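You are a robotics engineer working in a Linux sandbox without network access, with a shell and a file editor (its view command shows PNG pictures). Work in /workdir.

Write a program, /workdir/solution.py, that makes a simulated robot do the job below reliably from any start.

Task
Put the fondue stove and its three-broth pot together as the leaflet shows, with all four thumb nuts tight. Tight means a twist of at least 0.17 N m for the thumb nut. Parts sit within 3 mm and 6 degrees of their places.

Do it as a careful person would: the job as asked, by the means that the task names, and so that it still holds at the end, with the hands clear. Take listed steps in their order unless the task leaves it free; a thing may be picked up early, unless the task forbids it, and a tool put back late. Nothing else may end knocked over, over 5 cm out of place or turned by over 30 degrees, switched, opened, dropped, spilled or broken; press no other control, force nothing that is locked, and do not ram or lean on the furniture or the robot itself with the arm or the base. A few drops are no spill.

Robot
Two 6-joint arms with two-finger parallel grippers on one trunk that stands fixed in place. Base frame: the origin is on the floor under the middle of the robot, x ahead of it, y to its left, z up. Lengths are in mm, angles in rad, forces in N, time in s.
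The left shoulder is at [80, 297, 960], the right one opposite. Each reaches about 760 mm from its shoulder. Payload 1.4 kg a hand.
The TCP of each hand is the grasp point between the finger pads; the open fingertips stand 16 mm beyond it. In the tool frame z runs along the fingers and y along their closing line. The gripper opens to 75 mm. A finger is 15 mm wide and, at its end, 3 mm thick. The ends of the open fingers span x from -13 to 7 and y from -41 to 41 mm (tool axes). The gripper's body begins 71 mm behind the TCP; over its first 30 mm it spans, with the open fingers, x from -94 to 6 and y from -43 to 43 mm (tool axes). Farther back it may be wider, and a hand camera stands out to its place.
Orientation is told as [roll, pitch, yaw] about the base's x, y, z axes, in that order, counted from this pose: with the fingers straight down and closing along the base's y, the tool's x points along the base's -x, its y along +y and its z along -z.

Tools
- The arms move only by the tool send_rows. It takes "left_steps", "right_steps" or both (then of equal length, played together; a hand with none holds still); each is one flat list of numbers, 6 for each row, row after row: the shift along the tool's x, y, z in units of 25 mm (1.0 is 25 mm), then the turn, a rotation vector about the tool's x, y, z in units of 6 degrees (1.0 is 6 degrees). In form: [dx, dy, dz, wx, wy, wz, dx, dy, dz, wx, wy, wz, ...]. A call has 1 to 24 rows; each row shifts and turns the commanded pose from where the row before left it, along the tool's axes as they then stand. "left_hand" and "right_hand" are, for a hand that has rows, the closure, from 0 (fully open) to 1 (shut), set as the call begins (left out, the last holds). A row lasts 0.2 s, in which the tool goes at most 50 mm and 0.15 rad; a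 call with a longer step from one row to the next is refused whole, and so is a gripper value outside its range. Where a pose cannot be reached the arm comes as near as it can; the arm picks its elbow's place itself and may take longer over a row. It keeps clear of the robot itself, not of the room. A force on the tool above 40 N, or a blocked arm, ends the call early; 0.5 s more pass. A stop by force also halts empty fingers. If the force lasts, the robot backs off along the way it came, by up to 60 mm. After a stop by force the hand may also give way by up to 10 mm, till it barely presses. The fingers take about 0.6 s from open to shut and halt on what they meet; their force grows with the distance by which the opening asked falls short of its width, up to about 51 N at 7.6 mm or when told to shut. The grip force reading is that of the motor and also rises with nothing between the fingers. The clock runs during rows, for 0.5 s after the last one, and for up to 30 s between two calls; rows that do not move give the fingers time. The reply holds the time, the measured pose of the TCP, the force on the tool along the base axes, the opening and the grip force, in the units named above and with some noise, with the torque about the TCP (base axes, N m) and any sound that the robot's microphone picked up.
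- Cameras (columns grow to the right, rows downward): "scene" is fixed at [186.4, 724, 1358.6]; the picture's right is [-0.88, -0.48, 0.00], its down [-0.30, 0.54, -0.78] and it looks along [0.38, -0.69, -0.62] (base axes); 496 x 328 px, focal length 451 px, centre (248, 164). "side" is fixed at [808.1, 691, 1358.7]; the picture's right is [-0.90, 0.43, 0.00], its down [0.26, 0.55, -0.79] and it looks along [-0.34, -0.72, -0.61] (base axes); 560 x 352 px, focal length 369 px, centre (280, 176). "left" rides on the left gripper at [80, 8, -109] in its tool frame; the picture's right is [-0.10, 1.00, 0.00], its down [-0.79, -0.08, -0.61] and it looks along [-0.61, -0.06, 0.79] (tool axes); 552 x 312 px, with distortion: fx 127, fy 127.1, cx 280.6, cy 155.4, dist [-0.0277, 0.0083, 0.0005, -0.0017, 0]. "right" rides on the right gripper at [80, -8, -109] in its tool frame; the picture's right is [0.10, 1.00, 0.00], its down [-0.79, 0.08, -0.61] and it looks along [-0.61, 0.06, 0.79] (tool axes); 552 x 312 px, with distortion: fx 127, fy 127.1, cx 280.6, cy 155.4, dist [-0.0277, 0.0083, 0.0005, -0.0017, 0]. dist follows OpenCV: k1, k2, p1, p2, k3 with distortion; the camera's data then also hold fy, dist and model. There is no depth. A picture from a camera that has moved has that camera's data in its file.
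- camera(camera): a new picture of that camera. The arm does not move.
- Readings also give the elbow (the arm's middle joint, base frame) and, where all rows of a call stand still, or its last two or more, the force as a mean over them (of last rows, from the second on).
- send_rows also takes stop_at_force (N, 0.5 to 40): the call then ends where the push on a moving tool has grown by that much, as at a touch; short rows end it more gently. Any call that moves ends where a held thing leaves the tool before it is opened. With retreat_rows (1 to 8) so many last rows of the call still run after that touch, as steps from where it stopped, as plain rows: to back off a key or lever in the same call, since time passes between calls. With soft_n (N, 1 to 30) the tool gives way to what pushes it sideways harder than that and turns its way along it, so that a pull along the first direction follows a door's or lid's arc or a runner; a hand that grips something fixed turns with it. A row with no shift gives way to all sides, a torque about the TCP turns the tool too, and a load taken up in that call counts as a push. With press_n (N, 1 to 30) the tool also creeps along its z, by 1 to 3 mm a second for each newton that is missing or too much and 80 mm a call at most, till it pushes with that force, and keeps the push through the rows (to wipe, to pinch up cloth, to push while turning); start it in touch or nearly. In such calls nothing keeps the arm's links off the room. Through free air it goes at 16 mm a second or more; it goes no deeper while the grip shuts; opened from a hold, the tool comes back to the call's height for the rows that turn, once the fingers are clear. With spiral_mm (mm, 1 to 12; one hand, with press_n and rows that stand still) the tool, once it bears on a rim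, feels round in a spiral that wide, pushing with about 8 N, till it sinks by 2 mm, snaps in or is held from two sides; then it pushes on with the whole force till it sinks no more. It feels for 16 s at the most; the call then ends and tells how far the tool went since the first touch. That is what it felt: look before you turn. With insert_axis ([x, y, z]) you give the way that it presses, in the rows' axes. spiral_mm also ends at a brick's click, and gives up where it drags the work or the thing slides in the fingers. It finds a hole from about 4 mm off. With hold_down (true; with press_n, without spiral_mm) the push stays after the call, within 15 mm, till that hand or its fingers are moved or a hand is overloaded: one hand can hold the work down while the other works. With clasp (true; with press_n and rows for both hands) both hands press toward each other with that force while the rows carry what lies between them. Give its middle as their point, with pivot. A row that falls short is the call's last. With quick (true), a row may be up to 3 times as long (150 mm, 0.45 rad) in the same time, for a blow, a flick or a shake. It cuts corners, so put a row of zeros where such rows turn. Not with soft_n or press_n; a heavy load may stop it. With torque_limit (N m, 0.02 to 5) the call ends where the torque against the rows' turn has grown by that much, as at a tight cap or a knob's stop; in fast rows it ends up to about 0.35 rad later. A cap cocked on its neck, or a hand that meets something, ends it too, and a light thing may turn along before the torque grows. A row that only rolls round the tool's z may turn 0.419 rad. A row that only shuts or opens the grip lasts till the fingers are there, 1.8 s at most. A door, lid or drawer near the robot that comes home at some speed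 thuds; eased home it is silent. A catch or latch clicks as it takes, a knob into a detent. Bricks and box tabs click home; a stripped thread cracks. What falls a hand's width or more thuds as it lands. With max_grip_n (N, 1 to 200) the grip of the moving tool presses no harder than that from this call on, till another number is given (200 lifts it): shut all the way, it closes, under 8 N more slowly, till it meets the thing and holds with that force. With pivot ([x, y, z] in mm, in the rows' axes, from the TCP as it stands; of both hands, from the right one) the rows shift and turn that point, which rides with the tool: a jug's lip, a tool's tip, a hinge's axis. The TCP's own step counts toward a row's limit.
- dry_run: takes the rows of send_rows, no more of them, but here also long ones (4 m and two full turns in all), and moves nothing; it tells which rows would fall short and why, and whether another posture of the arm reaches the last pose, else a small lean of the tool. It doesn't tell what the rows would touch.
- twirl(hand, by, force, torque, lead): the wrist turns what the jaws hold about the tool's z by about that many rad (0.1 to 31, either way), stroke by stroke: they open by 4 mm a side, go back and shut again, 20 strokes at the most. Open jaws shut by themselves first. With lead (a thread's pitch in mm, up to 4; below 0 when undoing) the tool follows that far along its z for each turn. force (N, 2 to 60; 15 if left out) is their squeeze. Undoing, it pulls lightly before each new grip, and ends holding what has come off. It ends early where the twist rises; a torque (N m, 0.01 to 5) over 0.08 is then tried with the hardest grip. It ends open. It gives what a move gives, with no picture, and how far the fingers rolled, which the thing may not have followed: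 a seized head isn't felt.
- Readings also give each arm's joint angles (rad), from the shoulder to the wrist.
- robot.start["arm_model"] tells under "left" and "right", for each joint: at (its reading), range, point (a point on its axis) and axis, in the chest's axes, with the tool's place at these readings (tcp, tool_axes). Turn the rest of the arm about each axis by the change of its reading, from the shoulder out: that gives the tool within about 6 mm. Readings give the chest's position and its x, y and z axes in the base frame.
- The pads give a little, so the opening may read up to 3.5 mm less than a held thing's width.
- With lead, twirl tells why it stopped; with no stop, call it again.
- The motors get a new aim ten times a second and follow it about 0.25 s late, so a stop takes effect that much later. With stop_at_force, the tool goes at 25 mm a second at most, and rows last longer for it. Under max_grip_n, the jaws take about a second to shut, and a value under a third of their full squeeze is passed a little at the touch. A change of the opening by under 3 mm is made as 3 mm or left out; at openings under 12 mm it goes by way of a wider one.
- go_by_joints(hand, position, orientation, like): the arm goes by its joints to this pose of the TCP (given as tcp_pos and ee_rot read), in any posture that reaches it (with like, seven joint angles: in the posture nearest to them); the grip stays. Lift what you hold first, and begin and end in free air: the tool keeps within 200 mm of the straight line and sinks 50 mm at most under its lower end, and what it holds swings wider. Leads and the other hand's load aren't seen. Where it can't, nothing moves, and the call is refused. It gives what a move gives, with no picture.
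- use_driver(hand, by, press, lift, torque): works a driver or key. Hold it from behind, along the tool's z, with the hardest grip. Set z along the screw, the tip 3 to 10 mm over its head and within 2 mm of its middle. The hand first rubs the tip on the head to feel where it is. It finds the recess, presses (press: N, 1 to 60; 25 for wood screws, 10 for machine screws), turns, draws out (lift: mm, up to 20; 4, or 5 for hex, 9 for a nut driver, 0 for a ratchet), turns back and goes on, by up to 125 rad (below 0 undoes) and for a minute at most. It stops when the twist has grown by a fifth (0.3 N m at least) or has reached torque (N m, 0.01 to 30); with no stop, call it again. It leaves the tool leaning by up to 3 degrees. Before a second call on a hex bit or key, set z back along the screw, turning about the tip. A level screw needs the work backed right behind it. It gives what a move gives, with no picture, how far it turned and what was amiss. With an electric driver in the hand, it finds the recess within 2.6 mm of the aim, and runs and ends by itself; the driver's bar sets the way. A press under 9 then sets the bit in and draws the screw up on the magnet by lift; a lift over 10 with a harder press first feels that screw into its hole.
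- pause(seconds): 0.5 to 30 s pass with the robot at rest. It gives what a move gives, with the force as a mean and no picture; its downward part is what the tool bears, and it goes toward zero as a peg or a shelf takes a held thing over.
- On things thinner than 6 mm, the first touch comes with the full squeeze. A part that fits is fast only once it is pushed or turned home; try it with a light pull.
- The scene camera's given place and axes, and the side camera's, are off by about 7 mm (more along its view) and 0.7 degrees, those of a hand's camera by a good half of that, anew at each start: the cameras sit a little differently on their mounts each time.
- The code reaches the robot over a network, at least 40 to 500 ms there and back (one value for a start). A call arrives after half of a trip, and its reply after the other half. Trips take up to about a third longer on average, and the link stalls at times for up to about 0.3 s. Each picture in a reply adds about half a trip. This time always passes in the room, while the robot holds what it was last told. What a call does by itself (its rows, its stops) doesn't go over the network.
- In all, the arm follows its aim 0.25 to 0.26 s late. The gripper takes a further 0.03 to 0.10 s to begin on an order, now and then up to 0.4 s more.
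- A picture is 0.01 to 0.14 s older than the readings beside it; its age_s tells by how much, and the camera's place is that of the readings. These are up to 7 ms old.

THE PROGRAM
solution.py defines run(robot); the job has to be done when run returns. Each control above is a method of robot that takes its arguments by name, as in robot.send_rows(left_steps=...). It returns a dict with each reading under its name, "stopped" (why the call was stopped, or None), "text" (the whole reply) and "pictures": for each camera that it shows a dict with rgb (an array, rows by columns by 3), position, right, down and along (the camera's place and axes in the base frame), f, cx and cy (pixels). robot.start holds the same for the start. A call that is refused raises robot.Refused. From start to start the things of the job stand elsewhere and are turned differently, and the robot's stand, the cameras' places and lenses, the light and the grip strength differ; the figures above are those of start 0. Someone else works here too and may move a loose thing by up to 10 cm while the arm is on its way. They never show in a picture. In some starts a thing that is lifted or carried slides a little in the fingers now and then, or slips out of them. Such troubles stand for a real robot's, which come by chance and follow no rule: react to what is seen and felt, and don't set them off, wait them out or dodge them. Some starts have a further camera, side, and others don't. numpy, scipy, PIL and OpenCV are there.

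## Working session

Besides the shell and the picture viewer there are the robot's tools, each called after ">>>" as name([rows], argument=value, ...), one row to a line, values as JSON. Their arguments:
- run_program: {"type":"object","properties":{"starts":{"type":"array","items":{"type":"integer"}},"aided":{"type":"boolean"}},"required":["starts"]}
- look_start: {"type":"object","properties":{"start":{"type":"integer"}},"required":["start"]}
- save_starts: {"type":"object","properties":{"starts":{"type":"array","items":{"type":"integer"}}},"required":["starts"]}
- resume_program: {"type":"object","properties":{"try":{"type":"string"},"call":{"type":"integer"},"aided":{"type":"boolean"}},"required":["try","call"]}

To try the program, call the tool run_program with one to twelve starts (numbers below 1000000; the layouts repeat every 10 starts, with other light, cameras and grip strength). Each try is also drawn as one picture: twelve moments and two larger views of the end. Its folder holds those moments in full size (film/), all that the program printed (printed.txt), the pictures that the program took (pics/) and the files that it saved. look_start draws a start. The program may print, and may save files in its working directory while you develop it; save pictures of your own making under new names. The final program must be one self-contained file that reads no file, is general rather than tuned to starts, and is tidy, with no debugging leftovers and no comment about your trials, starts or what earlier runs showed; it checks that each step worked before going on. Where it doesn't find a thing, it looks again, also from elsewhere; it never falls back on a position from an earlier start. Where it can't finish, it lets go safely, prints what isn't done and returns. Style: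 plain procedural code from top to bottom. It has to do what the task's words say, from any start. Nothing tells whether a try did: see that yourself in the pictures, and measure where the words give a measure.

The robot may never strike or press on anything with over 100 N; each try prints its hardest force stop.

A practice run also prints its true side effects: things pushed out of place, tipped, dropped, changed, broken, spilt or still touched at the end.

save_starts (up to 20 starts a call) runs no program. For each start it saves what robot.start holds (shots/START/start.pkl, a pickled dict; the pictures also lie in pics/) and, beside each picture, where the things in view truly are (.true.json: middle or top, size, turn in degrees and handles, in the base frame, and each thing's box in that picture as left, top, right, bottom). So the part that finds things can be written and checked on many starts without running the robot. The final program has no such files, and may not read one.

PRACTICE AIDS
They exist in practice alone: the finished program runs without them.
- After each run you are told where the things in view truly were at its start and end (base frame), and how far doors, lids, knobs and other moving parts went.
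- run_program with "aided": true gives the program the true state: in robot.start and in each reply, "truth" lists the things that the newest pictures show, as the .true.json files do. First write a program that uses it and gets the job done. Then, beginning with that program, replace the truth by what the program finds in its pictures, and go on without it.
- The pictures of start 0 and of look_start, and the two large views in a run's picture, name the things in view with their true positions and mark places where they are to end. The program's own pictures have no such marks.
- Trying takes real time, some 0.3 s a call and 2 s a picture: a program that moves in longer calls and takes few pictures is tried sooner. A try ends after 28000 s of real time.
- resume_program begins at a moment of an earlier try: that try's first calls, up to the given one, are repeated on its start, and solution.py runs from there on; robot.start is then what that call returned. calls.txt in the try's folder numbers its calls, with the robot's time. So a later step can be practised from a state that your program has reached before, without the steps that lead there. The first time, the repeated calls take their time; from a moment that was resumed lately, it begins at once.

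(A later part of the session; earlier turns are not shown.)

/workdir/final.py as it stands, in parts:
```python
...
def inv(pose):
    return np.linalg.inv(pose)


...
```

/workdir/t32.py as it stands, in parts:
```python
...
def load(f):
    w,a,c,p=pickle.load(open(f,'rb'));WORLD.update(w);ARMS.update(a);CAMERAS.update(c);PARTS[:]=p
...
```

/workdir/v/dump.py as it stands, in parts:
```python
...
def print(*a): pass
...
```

```bash
cd /workdir; cmp solution.py final_v12.py && cmp solution.py runs/032_start140/solution.py && echo same; ls runs/032_start140; head -c 1500 runs/032_start140/calls.txt; echo; cat runs/032_start140/printed.txt; grep -n "TWIST" solution.py; ls runs/032_start140/film
```

```text
same
calls.txt
film
film.png
pics
printed.txt
solution.py
1 0.9 s go_by_joints
2 2.0 s go_by_joints
3 4.8 s send_rows
4 5.1 s camera
5 10.5 s camera
6 15.8 s send_rows
7 16.2 s camera
8 16.9 s camera
9 20.0 s send_rows
10 20.3 s camera
11 21.0 s camera
12 23.8 s send_rows
13 24.1 s camera
14 24.8 s camera
15 27.8 s send_rows
16 28.1 s camera
17 28.9 s camera
18 61.8 s send_rows
19 66.9 s send_rows
20 67.2 s camera
21 69.6 s send_rows
22 69.9 s camera
23 72.0 s send_rows
24 73.2 s send_rows
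25 73.6 s camera
26 75.5 s send_rows
27 75.8 s camera
28 82.7 s send_rows
29 84.3 s send_rows
30 84.5 s camera
31 87.1 s send_rows
32 88.3 s send_rows
33 88.6 s camera
34 90.7 s send_rows
35 92.0 s send_rows
36 93.2 s send_rows
37 94.4 s send_rows
38 95.7 s send_rows
39 96.9 s send_rows
40 98.1 s send_rows
41 99.2 s send_rows
42 100.5 s send_rows
43 100.8 s camera
44 102.4 s send_rows
45 103.6 s send_rows
46 104.8 s send_rows
47 106.0 s send_rows
48 107.2 s send_rows
49 108.4 s send_rows
50 109.6 s send_rows
51 111.2 s send_rows
52 113.0 s send_rows
53 113.4 s camera
54 121.4 s send_rows
55 122.8 s send_rows
56 128.7 s send_rows
57 129.7 s send_rows
58 130.1 s camera
59 132.4 s send_rows
60 132.8 s camera
61 134.9 s send_rows
62 136.7 s send_rows
63 137.0 s camera
64 139.1 s send_rows
65 139.4 s camera
66 144.9 s send_rows
67 145.2 s camera
68 147.0 s send_rows
69 147.3 s camera
70 148.9 s send_rows
71 150.1 s send_rows
72 151.3 s send_rows
73 152.5 s send_rows
74 153.8 s send_rows
75 154.9 s send_rows
76 156.3 s send_rows
77 157.6 s send_rows
78 
Trouble with the tin: the tin doesn't sit in its place
The stove is put together.
264:TWIST = 0.33  # N m; well above what counts as tight, as the joints' friction shows in the reading
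265:SLIPPING_TWIST = 0.24  # N m; asked for once the pads must be slipping round a nut
2353:        twist = TWIST if nut["turned"] < 7.5 else SLIPPING_TWIST
00_0s.png
01_72s.png
02_129s.png
03_256s.png
04_399s.png
05_620s.png
06_852s.png
07_1052s.png
08_1295s.png
09_1785s.png
10_2199s.png
11_2591s.png
```

View /workdir/runs/032_start140/film.png

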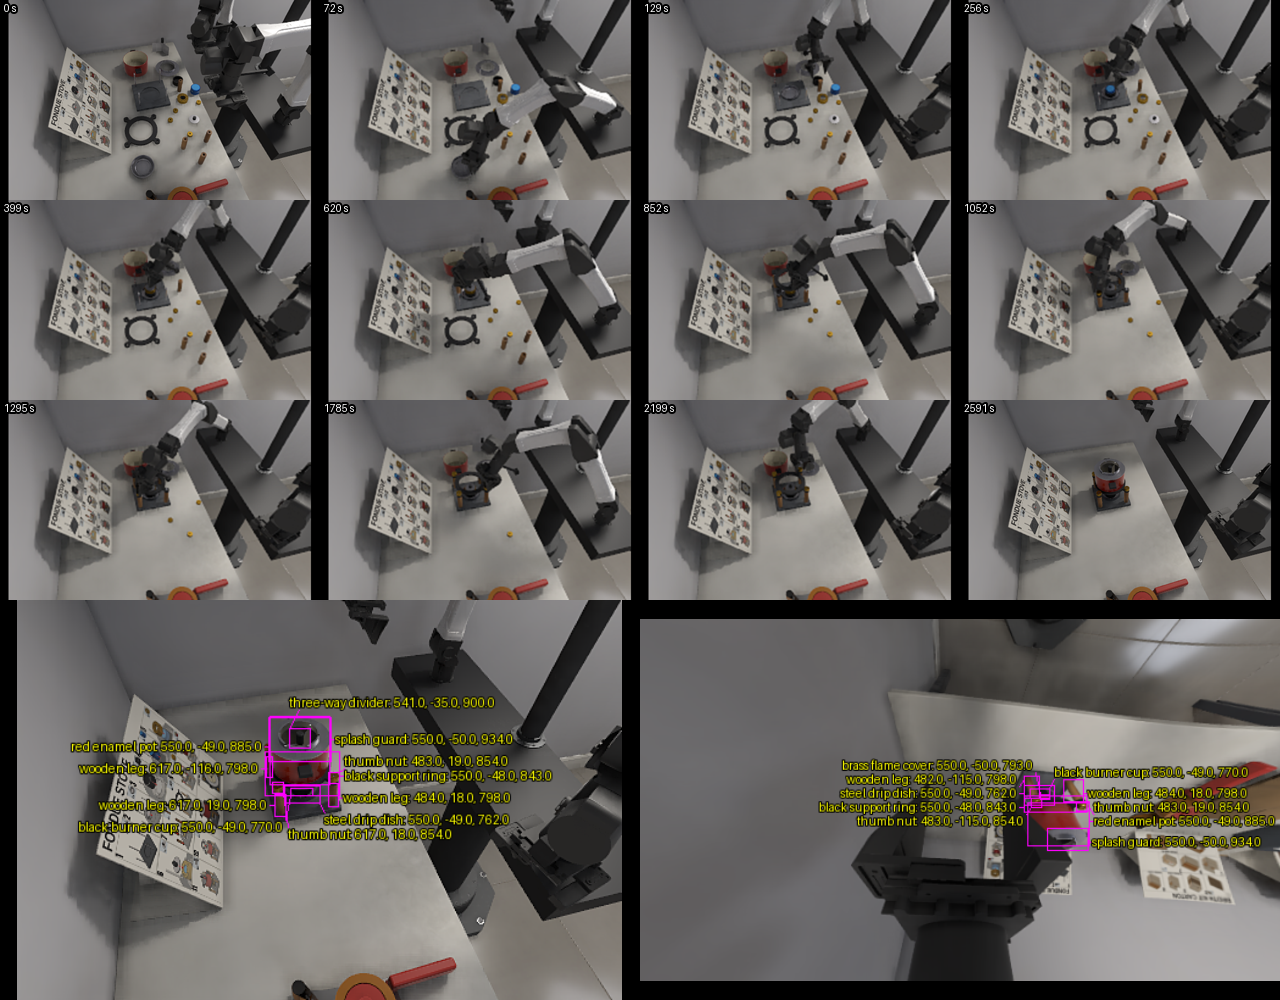

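```bash
cd /workdir; cat > m32.py <<'E'
import numpy as np,cv2,glob
D={
140:dict(b=(551,-50),dish=(550,-49),cup=(550,-49),tin=(550,-49),cover=(550,-50),snuffer=(550,-51),legs=[(484,18),(482,-115),(617,19),(617,-116)],ring=(550,-48,90),pot=(550,-49,-93),div=(541,-35,29),guard=(550,-50),nuts=[(483,-115),(617,18),(483,19)]),
141:dict(b=(601,0),dish=(563,-1),cup=(563,0),tin=(563,1),cover=(563,0),snuffer=(562,0),legs=[(494,64),(498,-69),(632,-67),(628,68)],ring=(563,-1,-89),pot=(564,-1,-91),div=(555,-15,151),guard=(564,-1),nuts=[(498,-70),(632,-66),(629,68)]),
142:dict(b=(651,0),dish=(618,-11),cup=(618,-11),tin=(618,-11),cover=(617,-11),snuffer=(617,-11),legs=[(686,54),(683,-80),(549,-76),(553,58)],ring=(619,-11,-91),pot=(618,-11,-88),div=(610,-24,149),guard=(618,-11),nuts=[(553,58),(684,-80),(550,-76)]),
143:dict(b=(651,-100),dish=(607,-102),cup=(607,-102),tin=(608,-102),cover=(608,-101),snuffer=(609,-101),legs=[(671,-31),(537,-38),(543,-171),(678,-165)],ring=(607,-101,-87),pot=(607,-101,-87),div=(598,-88,30),guard=(607,-101),nuts=[(671,-31),(538,-37),(678,-165)]),
144:dict(b=(601,-100),dish=(571,-122),cup=(572,-122),tin=(573,-122),cover=(573,-122),snuffer=(574,-122),legs=[(505,-188),(639,-188),(639,-55),(506,-54)],ring=(572,-121,-90),pot=(573,-120,91),div=(564,-134,151),guard=(572,-120),nuts=[(505,-188),(639,-54),(505,-54)]),
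145:dict(b=(601,-150),dish=(569,-171),cup=(569,-172),tin=(569,-172),cover=(570,-172),snuffer=(570,-172),legs=[(635,-102),(501,-104),(636,-237),(502,-238)],ring=(569,-170,-89),pot=(570,-171,90),div=(560,-158,32),guard=(570,-170),nuts=[(503,-238),(635,-102),(501,-104)]),
146:dict(b=(501,-50),dish=(501,-50),cup=(502,-50),tin=(503,-49),cover=(503,-49),snuffer=(503,-49),legs=[(435,-117),(435,17),(569,17),(569,-117)],ring=(502,-51,-90),pot=(501,-51,90),div=(517,-50,-90),guard=(501,-50),nuts=[(435,-117),(435,17),(569,-117)]),
147:dict(b=(601,-50),dish=(566,-31),cup=(566,-30),tin=(567,-30),cover=(567,-30),snuffer=(567,-30),legs=[(499,-99),(634,-98),(634,36),(499,36)],ring=(567,-31,-90),pot=(567,-32,-92),div=(560,-17,28),guard=(568,-31),nuts=[(499,36),(633,-98),(499,-98)]),
148:dict(b=(601,-50),dish=(560,-42),cup=(560,-42),tin=(560,-42),cover=(561,-42),snuffer=(561,-43),legs=[(628,25),(492,-106),(495,27),(626,-109)],ring=(560,-41,179),pot=(559,-40,-91),div=(553,-25,28),guard=(559,-39),nuts=[(495,27),(629,25),(627,-109)]),
149:dict(b=(501,-100),dish=(500,-99),cup=(500,-98),tin=(500,-98),snuffer=(499,-98),legs=[(567,-31),(433,-32),(433,-166),(568,-165)],ring=(501,-98,-90),pot=(502,-98,-87),div=(493,-85,32),guard=(502,-98),nuts=[(566,-31),(433,-166),(567,-165),(432,-32)]),
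}
w=lambda a,p:(a+p/2)%p-p/2
for k,d in D.items():
    P=np.array(d['legs']+d['nuts'],float);c0=np.mean(d['legs'],0);Q=67*np.sign(P-c0)
    a,b=Q-Q.mean(0),P-P.mean(0);t=np.arctan2((a[:,0]*b[:,1]-a[:,1]*b[:,0]).sum(),(a*b).sum());R=np.array([[np.cos(t),-np.sin(t)],[np.sin(t),np.cos(t)]]);c=P.mean(0)-R@Q.mean(0);y=np.degrees(t)
    o={n:np.hypot(*(np.array(d[n][:2])-c)) for n in('dish','cup','tin','cover','snuffer','ring','pot','guard') if n in d}
    a=np.radians(d['div'][2]+90);o['div']=np.hypot(*(np.array(d['div'][:2])-16.2*np.array([np.cos(a),np.sin(a)])-c))
    print(k,f"base moved {np.hypot(*(c-d['b'])):.0f} yaw {y:.1f} |",' '.join(f'{n} {v:.1f}' for n,v in o.items()),f"| turn ring {w(d['ring'][2]-y,90):.1f} pot {w(d['pot'][2]-y-90,180):.1f} div {w(d['div'][2]-y-30,120):.1f}")
ims=[]
for k in D:
    im=cv2.imread(sorted(glob.glob(f'runs/032_start{k}/film/*.png'))[-1]);im=cv2.resize(im,(496,328),interpolation=cv2.INTER_AREA);cv2.putText(im,str(k),(5,20),0,.7,(0,255,255),2);ims.append(im)
ims+= [ims[0]*0]*2
cv2.imwrite('v/m.png',np.vstack([np.hstack(ims[i:i+3]) for i in range(0,12,3)]))
E
python m32.py
```

```text
140 base moved 2 yaw -0.2 | dish 0.5 cup 0.5 tin 0.5 cover 1.5 snuffer 2.5 ring 0.5 pot 0.5 guard 1.5 div 1.3 | turn ring 0.2 pot -2.8 div -0.8
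141 base moved 38 yaw 1.5 | dish 0.2 cup 1.0 tin 2.0 cover 1.0 snuffer 1.5 ring 0.2 pot 0.8 guard 0.8 div 0.4 | turn ring -0.5 pot -2.5 div -0.5
142 base moved 35 yaw -1.5 | dish 0.1 cup 0.1 tin 0.1 cover 1.1 snuffer 1.1 ring 0.9 pot 0.1 guard 0.1 div 0.9 | turn ring 0.5 pot 3.5 div 0.5
143 base moved 44 yaw 2.7 | dish 1.0 cup 1.0 tin 1.0 cover 0.6 snuffer 1.5 ring 0.5 pot 0.5 guard 0.5 div 1.6 | turn ring 0.3 pot 0.3 div -2.7
144 base moved 36 yaw -0.1 | dish 1.4 cup 0.8 tin 1.2 cover 1.2 snuffer 2.1 ring 0.2 pot 1.5 guard 1.2 div 1.4 | turn ring 0.1 pot 1.1 div 1.1
145 base moved 38 yaw 0.6 | dish 0.9 cup 1.9 tin 1.9 cover 2.3 snuffer 2.3 ring 0.4 pot 1.6 guard 1.3 div 1.6 | turn ring 0.4 pot -0.6 div 1.4
146 base moved 1 yaw 0.0 | dish 1.0 cup 0.0 tin 1.4 cover 1.4 snuffer 1.4 ring 1.0 pot 1.4 guard 1.0 div 1.2 | turn ring 0.0 pot 0.0 div 0.0
147 base moved 40 yaw 0.0 | dish 0.3 cup 1.2 tin 1.3 cover 1.3 snuffer 1.3 ring 0.7 pot 1.1 guard 1.7 div 1.3 | turn ring -0.0 pot -2.0 div -2.0
148 base moved 41 yaw -1.0 | dish 1.3 cup 1.3 tin 1.3 cover 1.3 snuffer 2.2 ring 0.6 pot 1.8 guard 2.4 div 1.5 | turn ring 0.0 pot 0.0 div -1.0
149 base moved 2 yaw 0.4 | dish 0.5 cup 0.5 tin 0.5 snuffer 1.0 ring 1.2 pot 2.2 guard 2.2 div 1.7 | turn ring -0.4 pot 2.6 div 1.6
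```

View /workdir/v/m.png

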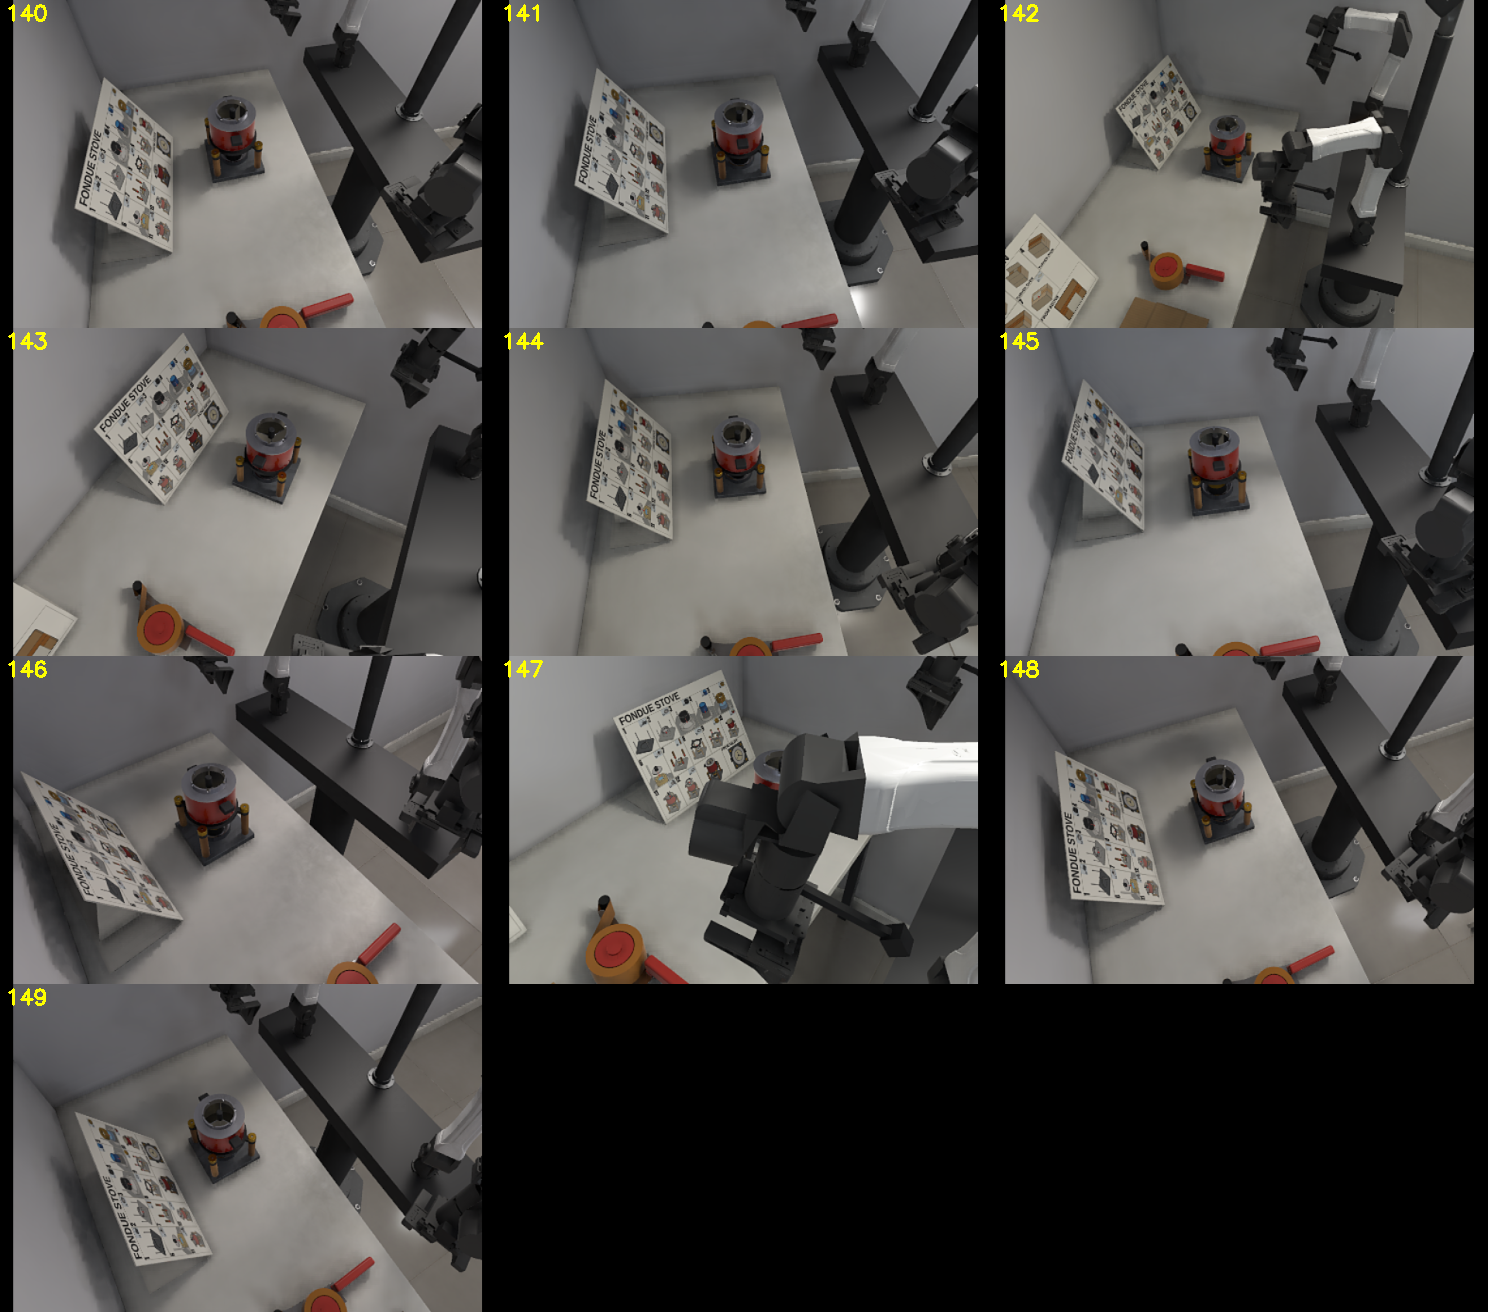

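```bash
cd /workdir; for k in 140 141 142 143 144 145 146 147 148 149; do echo "== $k: $(cut -d' ' -f4- runs/032_start$k/calls.txt | sed 's/[0-9.]\+/N/g' | sort | uniq -c | sort -rn | tr -s ' ' | tr '\n' ';' | cut -c1-600)"; done; cat pv.py; ls runs/032_start147/pics | sort -n | tail -12; sed -n 2330,2372p solution.py
```

```text
== 140:  1071 send_rows; 279 camera; 19 go_by_joints;
== 141:  1142 send_rows; 303 camera; 18 go_by_joints;
== 142:  1411 send_rows; 315 camera; 22 go_by_joints;
== 143:  1257 send_rows; 302 camera; 18 go_by_joints;
== 144:  1177 send_rows; 314 camera; 21 go_by_joints;
== 145:  943 send_rows; 272 camera; 19 go_by_joints;
== 146:  971 send_rows; 296 camera; 18 go_by_joints;
== 147:  1181 send_rows; 301 camera; 21 go_by_joints;
== 148:  1242 send_rows; 315 camera; 23 go_by_joints;
== 149:  901 send_rows; 276 camera; 18 go_by_joints;
# pv.py run list a b | pv.py run scale cols crop n... : pictures of a run without log, by call number
import sys,glob,os,json,cv2,numpy as np
d=glob.glob(f'runs/{sys.argv[1]}*')[0]
C=[l.split() for l in open(d+'/calls.txt')];cams=[(int(w[0]),w[1]) for w in C if w[3]=='camera']
F=sorted((f for f in glob.glob(d+'/pics/*.png') if not os.path.basename(f).startswith('000_')),key=lambda f:int(os.path.basename(f).split('_')[0]))
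assert len(F)==len(cams),(len(F),len(cams))
P={n:(t,f) for (n,t),f in zip(cams,F)}
if sys.argv[2]=='list':
    for n,(t,f) in P.items():
        if int(sys.argv[3])<=n<=int(sys.argv[4]):
            j=json.load(open(f[:-3]+'json'));side=1 if 'left' in f else -1
            A=np.array([j['right'],j['down'],j['along']]).T;M=np.array([[-.1*side,1,0],[-.79,-.08*side,-.61],[-.61,-.06*side,.79]]).T
            R=A@np.linalg.inv(M);p=np.array(j['position'])-R@[80,8*side,-109]
            print(n,t,'LR'[side<0],p.round().astype(int),f'c{np.degrees(np.arctan2(R[1,2]-R[1,0],R[0,2]-R[0,0])):.0f} t{np.degrees(np.arccos(-R[2,2]/np.linalg.norm(R[:,2]))):.0f}',end='; ')
    print()
else:
    s,cols=float(sys.argv[2]),int(sys.argv[3]);l,t,r,b=map(int,sys.argv[4].split(','));ims=[]
    for a in sys.argv[5:]:
        n=max(k for k in P if k<=int(a));im=cv2.imread(P[n][1])[::-1,::-1][t:b,l:r]
        im=cv2.resize(im,None,fx=s,fy=s,interpolation=cv2.INTER_CUBIC);cv2.putText(im,str(n),(3,14),0,.5,(0,255,255));ims.append(im)
    h,w=ims[0].shape[:2];M=np.zeros((h*-(-len(ims)//cols),w*cols,3),np.uint8)
    for k,i in enumerate(ims): M[k//cols*h:k//cols*h+h,k%cols*w:k%cols*w+w]=i
    cv2.imwrite('v/m.png',M)
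1558_right.json
1558_right.png
1562_right.json
1562_right.png
1564_right.json
1564_right.png
1566_right.json
1566_right.png
1570_left.json
1570_left.png
1572_left.json
1572_left.png

def tighten(nut):
    """Runs a nut down its thread, stroke by stroke, till its twist stops slow strokes again and again."""
    plan = best_strokes(nut)
    check(np.isfinite(plan["cost"]), "no hand can turn a nut")
    arm, grip, name = plan["arm"], plan["grip"], plan["arm"]["name"]
    WORLD["tried"].append(turning_pose(nut) @ grip)
    travel(arm, shifted(turning_pose(nut) @ grip, UP * 33), 38)
    unseen, angle, stops = np.inf, 0, 0
    while stops < (3 if nut["turned"] > 5.5 else 6):
        if nut["turned"] > 10:
            nut["seat"] = None
            check(False, "a nut doesn't get tight")
        if unseen > 100 * DEG or stops:
            look_at_nut(arm, nut)
            unseen = 0
        way_back = arc(nut, grip, angle, 0, 7.5 * DEG)
        glide({name: way_back}, pace=40 if angle else 10)
        settle(arm, way_back[-1], 2, 3)
        check(norm(gap(tool(arm), way_back[-1])[:3]) < 5, "the fingers don't get round a nut")
        set_jaws(arm, 20 if nut["turned"] < 5.5 else 0)
        check(21 < arm["width"] < 29, "the fingers miss a nut")
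        before, step = tool(arm), 1.5 if stops else 4 if nut["turned"] > 5.5 else 7
        twist = TWIST if nut["turned"] < 7.5 else SLIPPING_TWIST
        stopped = glide({name: arc(nut, grip, 0, plan["span"], step * DEG)}, pace=40, free=False, torque_limit=twist)
        angle = -gap(tool(arm), before)[5]
        stops = (stops + 1 if angle < 25 * DEG else 1) if stopped else 0
        unseen += angle
        nut["turned"] += angle / (2 * np.pi)
        nut["offset"][2, 3] = max(nut["offset"][2, 3] - angle / (2 * np.pi), NUT_DOWN)
        set_jaws(arm, 38)
    rise(arm, 40)
    look_at_nut(arm, nut)
    check(nut["offset"][2, 3] < NUT_DOWN + 2.5, "a nut is stuck on its thread")


def at_hand(seat):
    """The parts that could still go into a seat."""
    return [part for part in named(seat["kind"]) if part["found"] and not part["seat"]]


def advance(seat):
    """Does the next thing toward filling a seat: fits a part, or first makes that possible."""
```

```bash
cd /workdir; cat > m33.py <<'E'
import numpy as np,cv2,glob,os,sys,json
def sheet(runs,out):
    rows=[]
    for k in runs:
        d=glob.glob(f'runs/*_start{k}')[-1];row=[]
        for side in('left','right'):
            F=sorted(glob.glob(f'{d}/pics/*_{side}.png'),key=lambda f:int(os.path.basename(f).split('_')[0]))[-2:]
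            for f in F:
                im=cv2.imread(f)[::-1,::-1][20:240,156:396];im=cv2.resize(im,None,fx=1.6,fy=1.6,interpolation=cv2.INTER_CUBIC);cv2.putText(im,f'{k} '+os.path.basename(f)[:-4],(3,14),0,.5,(0,255,255));row.append(im)
        rows.append(np.hstack(row))
    cv2.imwrite(out,np.vstack(rows))
sheet(range(140,145),'v/m.png');sheet(range(145,150),'v/m2.png')
E
python m33.py
```

```text
(no output)
```

View /workdir/v/m.png

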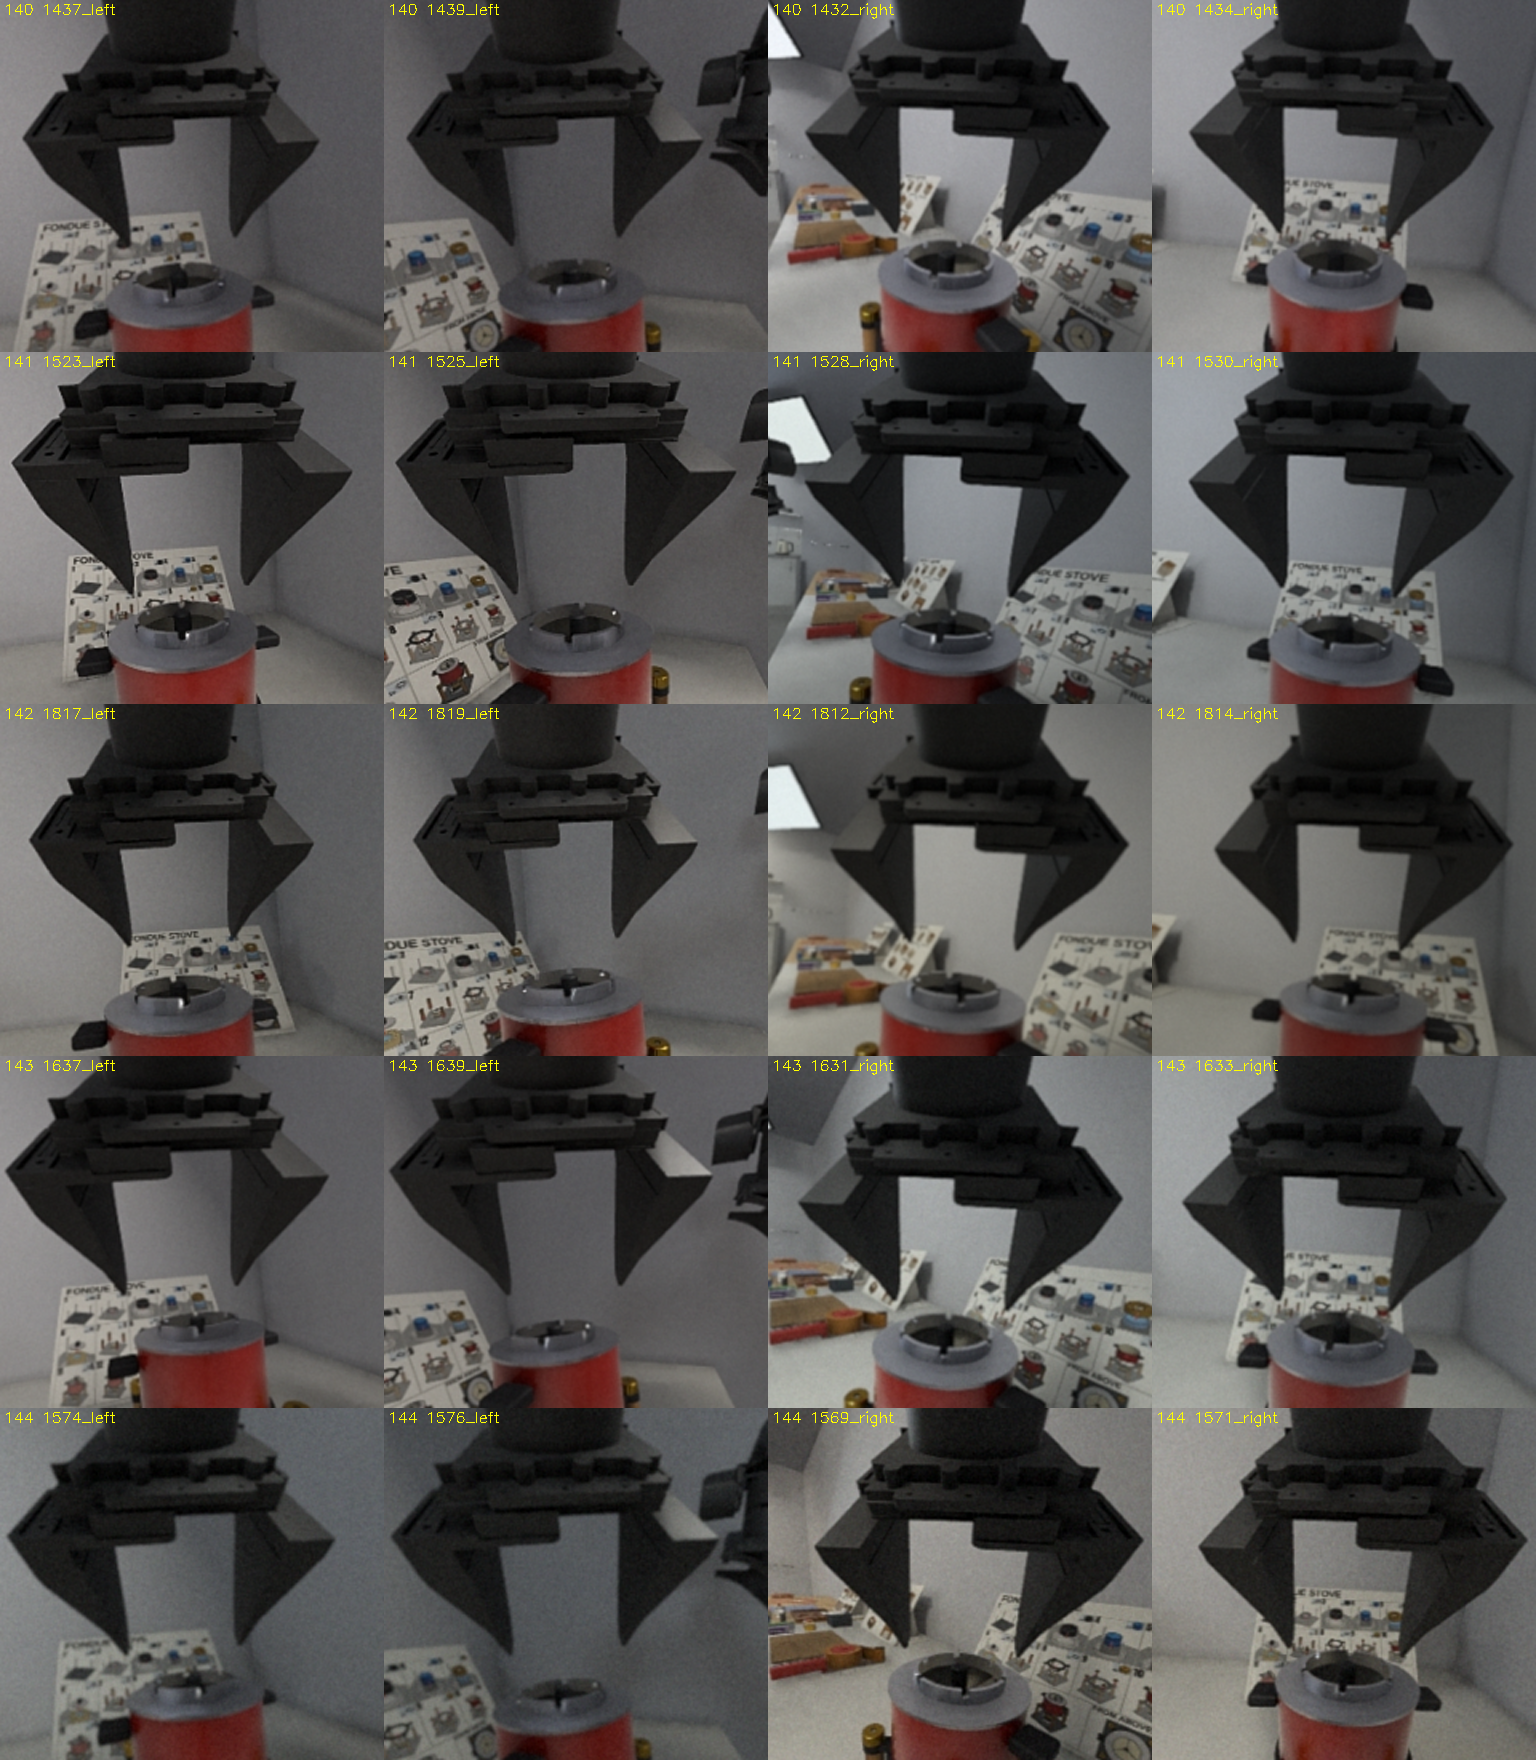

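View /workdir/v/m2.png

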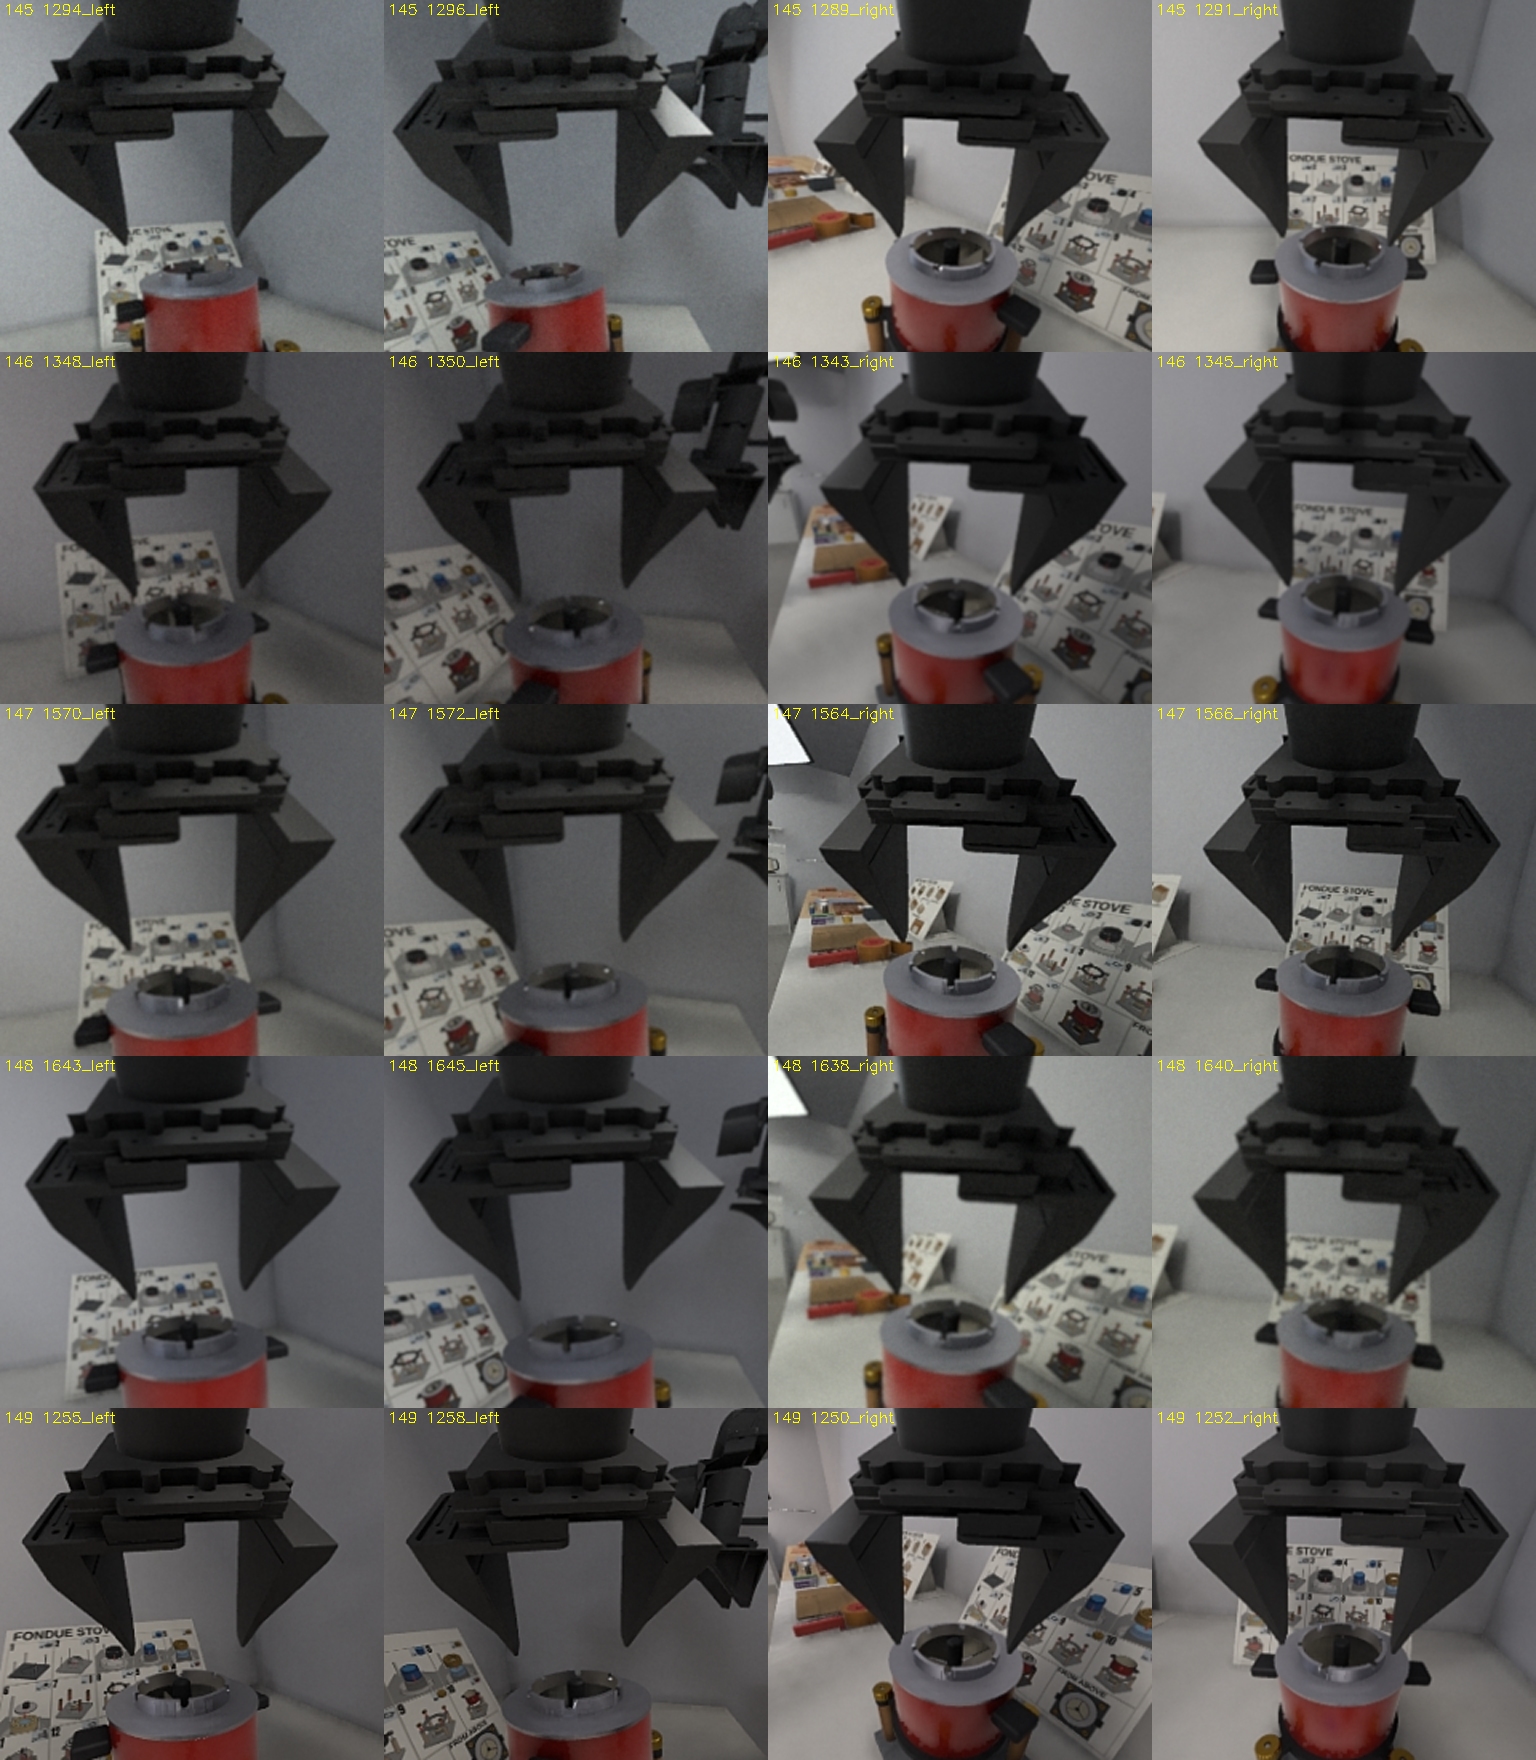

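```bash
cd /workdir; cat > m34.py <<'E'
import numpy as np,cv2,glob,os,sys,json
def tcp(f):
    j=json.load(open(f[:-3]+'json'));side=1 if 'left' in f else -1
    A=np.array([j['right'],j['down'],j['along']]).T;M=np.array([[-.1*side,1,0],[-.79,-.08*side,-.61],[-.61,-.06*side,.79]]).T
    return np.array(j['position'])-A@np.linalg.inv(M)@[80,8*side,-109]
def sheet(C,out,cols=4):
    ims=[]
    for k,c in C.items():
        d=glob.glob(f'runs/*_start{k}')[-1]
        F=sorted(glob.glob(f'{d}/pics/*_left.png')+glob.glob(f'{d}/pics/*_right.png'),key=lambda f:int(os.path.basename(f).split('_')[0]))
        T=[tcp(f) for f in F];at=[np.hypot(*(abs(t[:2]-c)-67))<25 and 845<t[2]<915 for t in T]
        n=max(i for i in range(6,len(F)) if all(at[i-6:i+1]))
        im=cv2.imread(F[n])[::-1,::-1][112:312,176:376];im=np.clip(im*(135/im.mean())**.7,0,255).astype(np.uint8);im=cv2.resize(im,None,fx=2,fy=2,interpolation=cv2.INTER_CUBIC);cv2.putText(im,f'{k} '+os.path.basename(F[n])[:-4],(3,14),0,.5,(0,255,255));ims.append(im)
    ims+=[ims[0]*0]*(-len(ims)%cols);cv2.imwrite(out,np.vstack([np.hstack(ims[i:i+cols]) for i in range(0,len(ims),cols)]))
if __name__=='__main__': sheet({140:(550,-49),141:(563,-1),142:(618,-11),143:(607,-101),144:(572,-121),145:(569,-170),146:(502,-50),147:(566,-31),148:(560,-41),149:(500,-98)},'v/m.png')
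E
python m34.py
```

```text
(no output)
```

View /workdir/v/m.png

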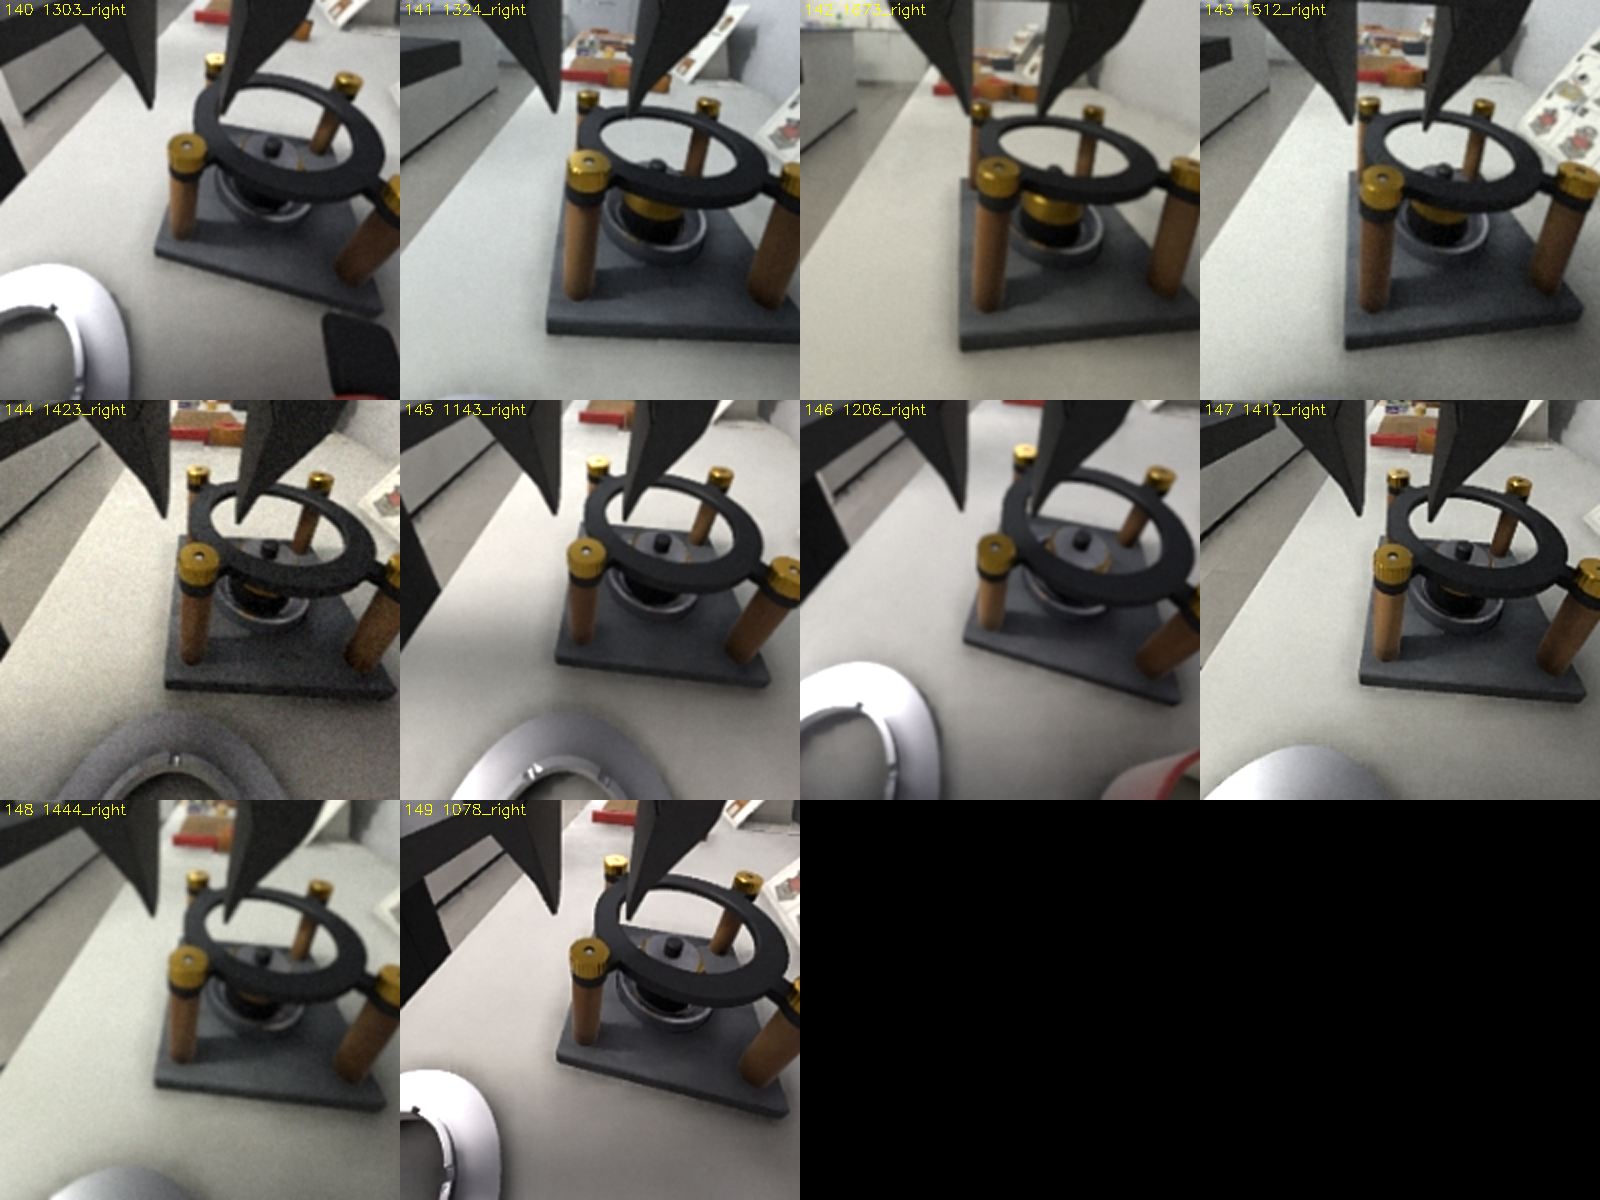

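```bash
cd /workdir; for k in 140 149; do cmp solution.py runs/032_start$k/solution.py && echo "same as tested $k"; done; grep -nE "^(import|from) " solution.py; echo "-- suspicious:"; grep -nEi "open\(|pickle|imwrite|imread|truth|note\(|debug|todo|sleep|trial|earlier run|start [0-9]|layout" solution.py; echo "-- prints:"; grep -n "print(" solution.py; echo "-- comments:"; grep -nE "#" solution.py | grep -v -- "-----" | cut -c1-170; wc -l solution.py
```

```text
same as tested 140
same as tested 149
9:import cv2
10:import numpy as np
11:from scipy import ndimage, sparse
12:from scipy.spatial import ConvexHull, cKDTree
13:from scipy.spatial.transform import Rotation
-- suspicious:
-- prints:
2445:            print(f"Trouble with the {seat['kind']}: {trouble}")
2481:            print(f"Trouble in withdrawing: {trouble}")
2489:        print(f"Trouble in looking about: {trouble}")
2492:    print("Not done: " + ", ".join(undone) if undone else "The stove is put together.")
-- comments:
118:# A look has a colour, on a table of brightness 160, and spreads of log brightness and of two hues.
119:# The first four are vague: they may be brighter or darker than what lies beside them.
209:# foot: radius on the table; period: degrees after which it looks the same (0: round);
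210:# sure, likely: the scores that count as a find in one picture and in several.
227:# width: what lies between the pads; opening: on the way there; low, top: the heights between which the pads hold;
228:# wall: for a part that is held by its wall, that wall's radius.
244:# The leaflet's steps in order. height: of the part's place above the table; entry: how far above that place it first
245:# meets its seat; rim: the radius at which it does; play: the room that the seat leaves; yaw: its turn on the base;
246:# bevel: the height of a bevel at its foot that leads it in; drop: how far above its place it is let go;
247:# margin: how much deeper than other parts it has to show, to count as in though it wasn't felt to sink;
248:# blur: how poorly it shows in the fingers; stack: the parts that then have to lie within limit of the stove's axis.
263:NUT_DOWN = 108.0  # the height of a nut that bears on the ring
264:TWIST = 0.33  # N m; well above what counts as tight, as the joints' friction shows in the reading
265:SLIPPING_TWIST = 0.24  # N m; asked for once the pads must be slipping round a nut
483:DEAD_BANDS = np.array([0.05, 0.32, 0.1, 0.65, 0.35, 0.45]) * DEG  # how far friction holds each joint back
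484:SCATTER = np.array([0.08, 0.15, 0.3, 0.25, 0.2, 0.2]) * DEG  # how far off its forecast a joint comes to rest
716:# One Kalman filter holds the arms' errors, the cameras' mounts and the parts. Each camera and part
717:# has an offset from its carrier: the room (None), an arm or the stove's base.
720:CAMERA_PLACE = np.array([80.1, 7.9, -109.3])  # of the left hand's camera, in the tool's frame
1276:# For parts that have fallen over: the holds that can stand them up, the ends that may come on top,
1277:# and the angles by which the jaws may shut aslant.
1320:        extra[np.abs(holds[..., 1, 3]) < 30] = np.inf  # a finger that meets a handle turns the pot
1671:# Where the hands wait: x, y, z, course and tilt in degrees.
1710:# Where the left and the right hand look from: x, y, z, course and tilt in degrees.
2122:# Where a part is tried in turn, in mm along and across the camera's line of sight.
2492 solution.py
```

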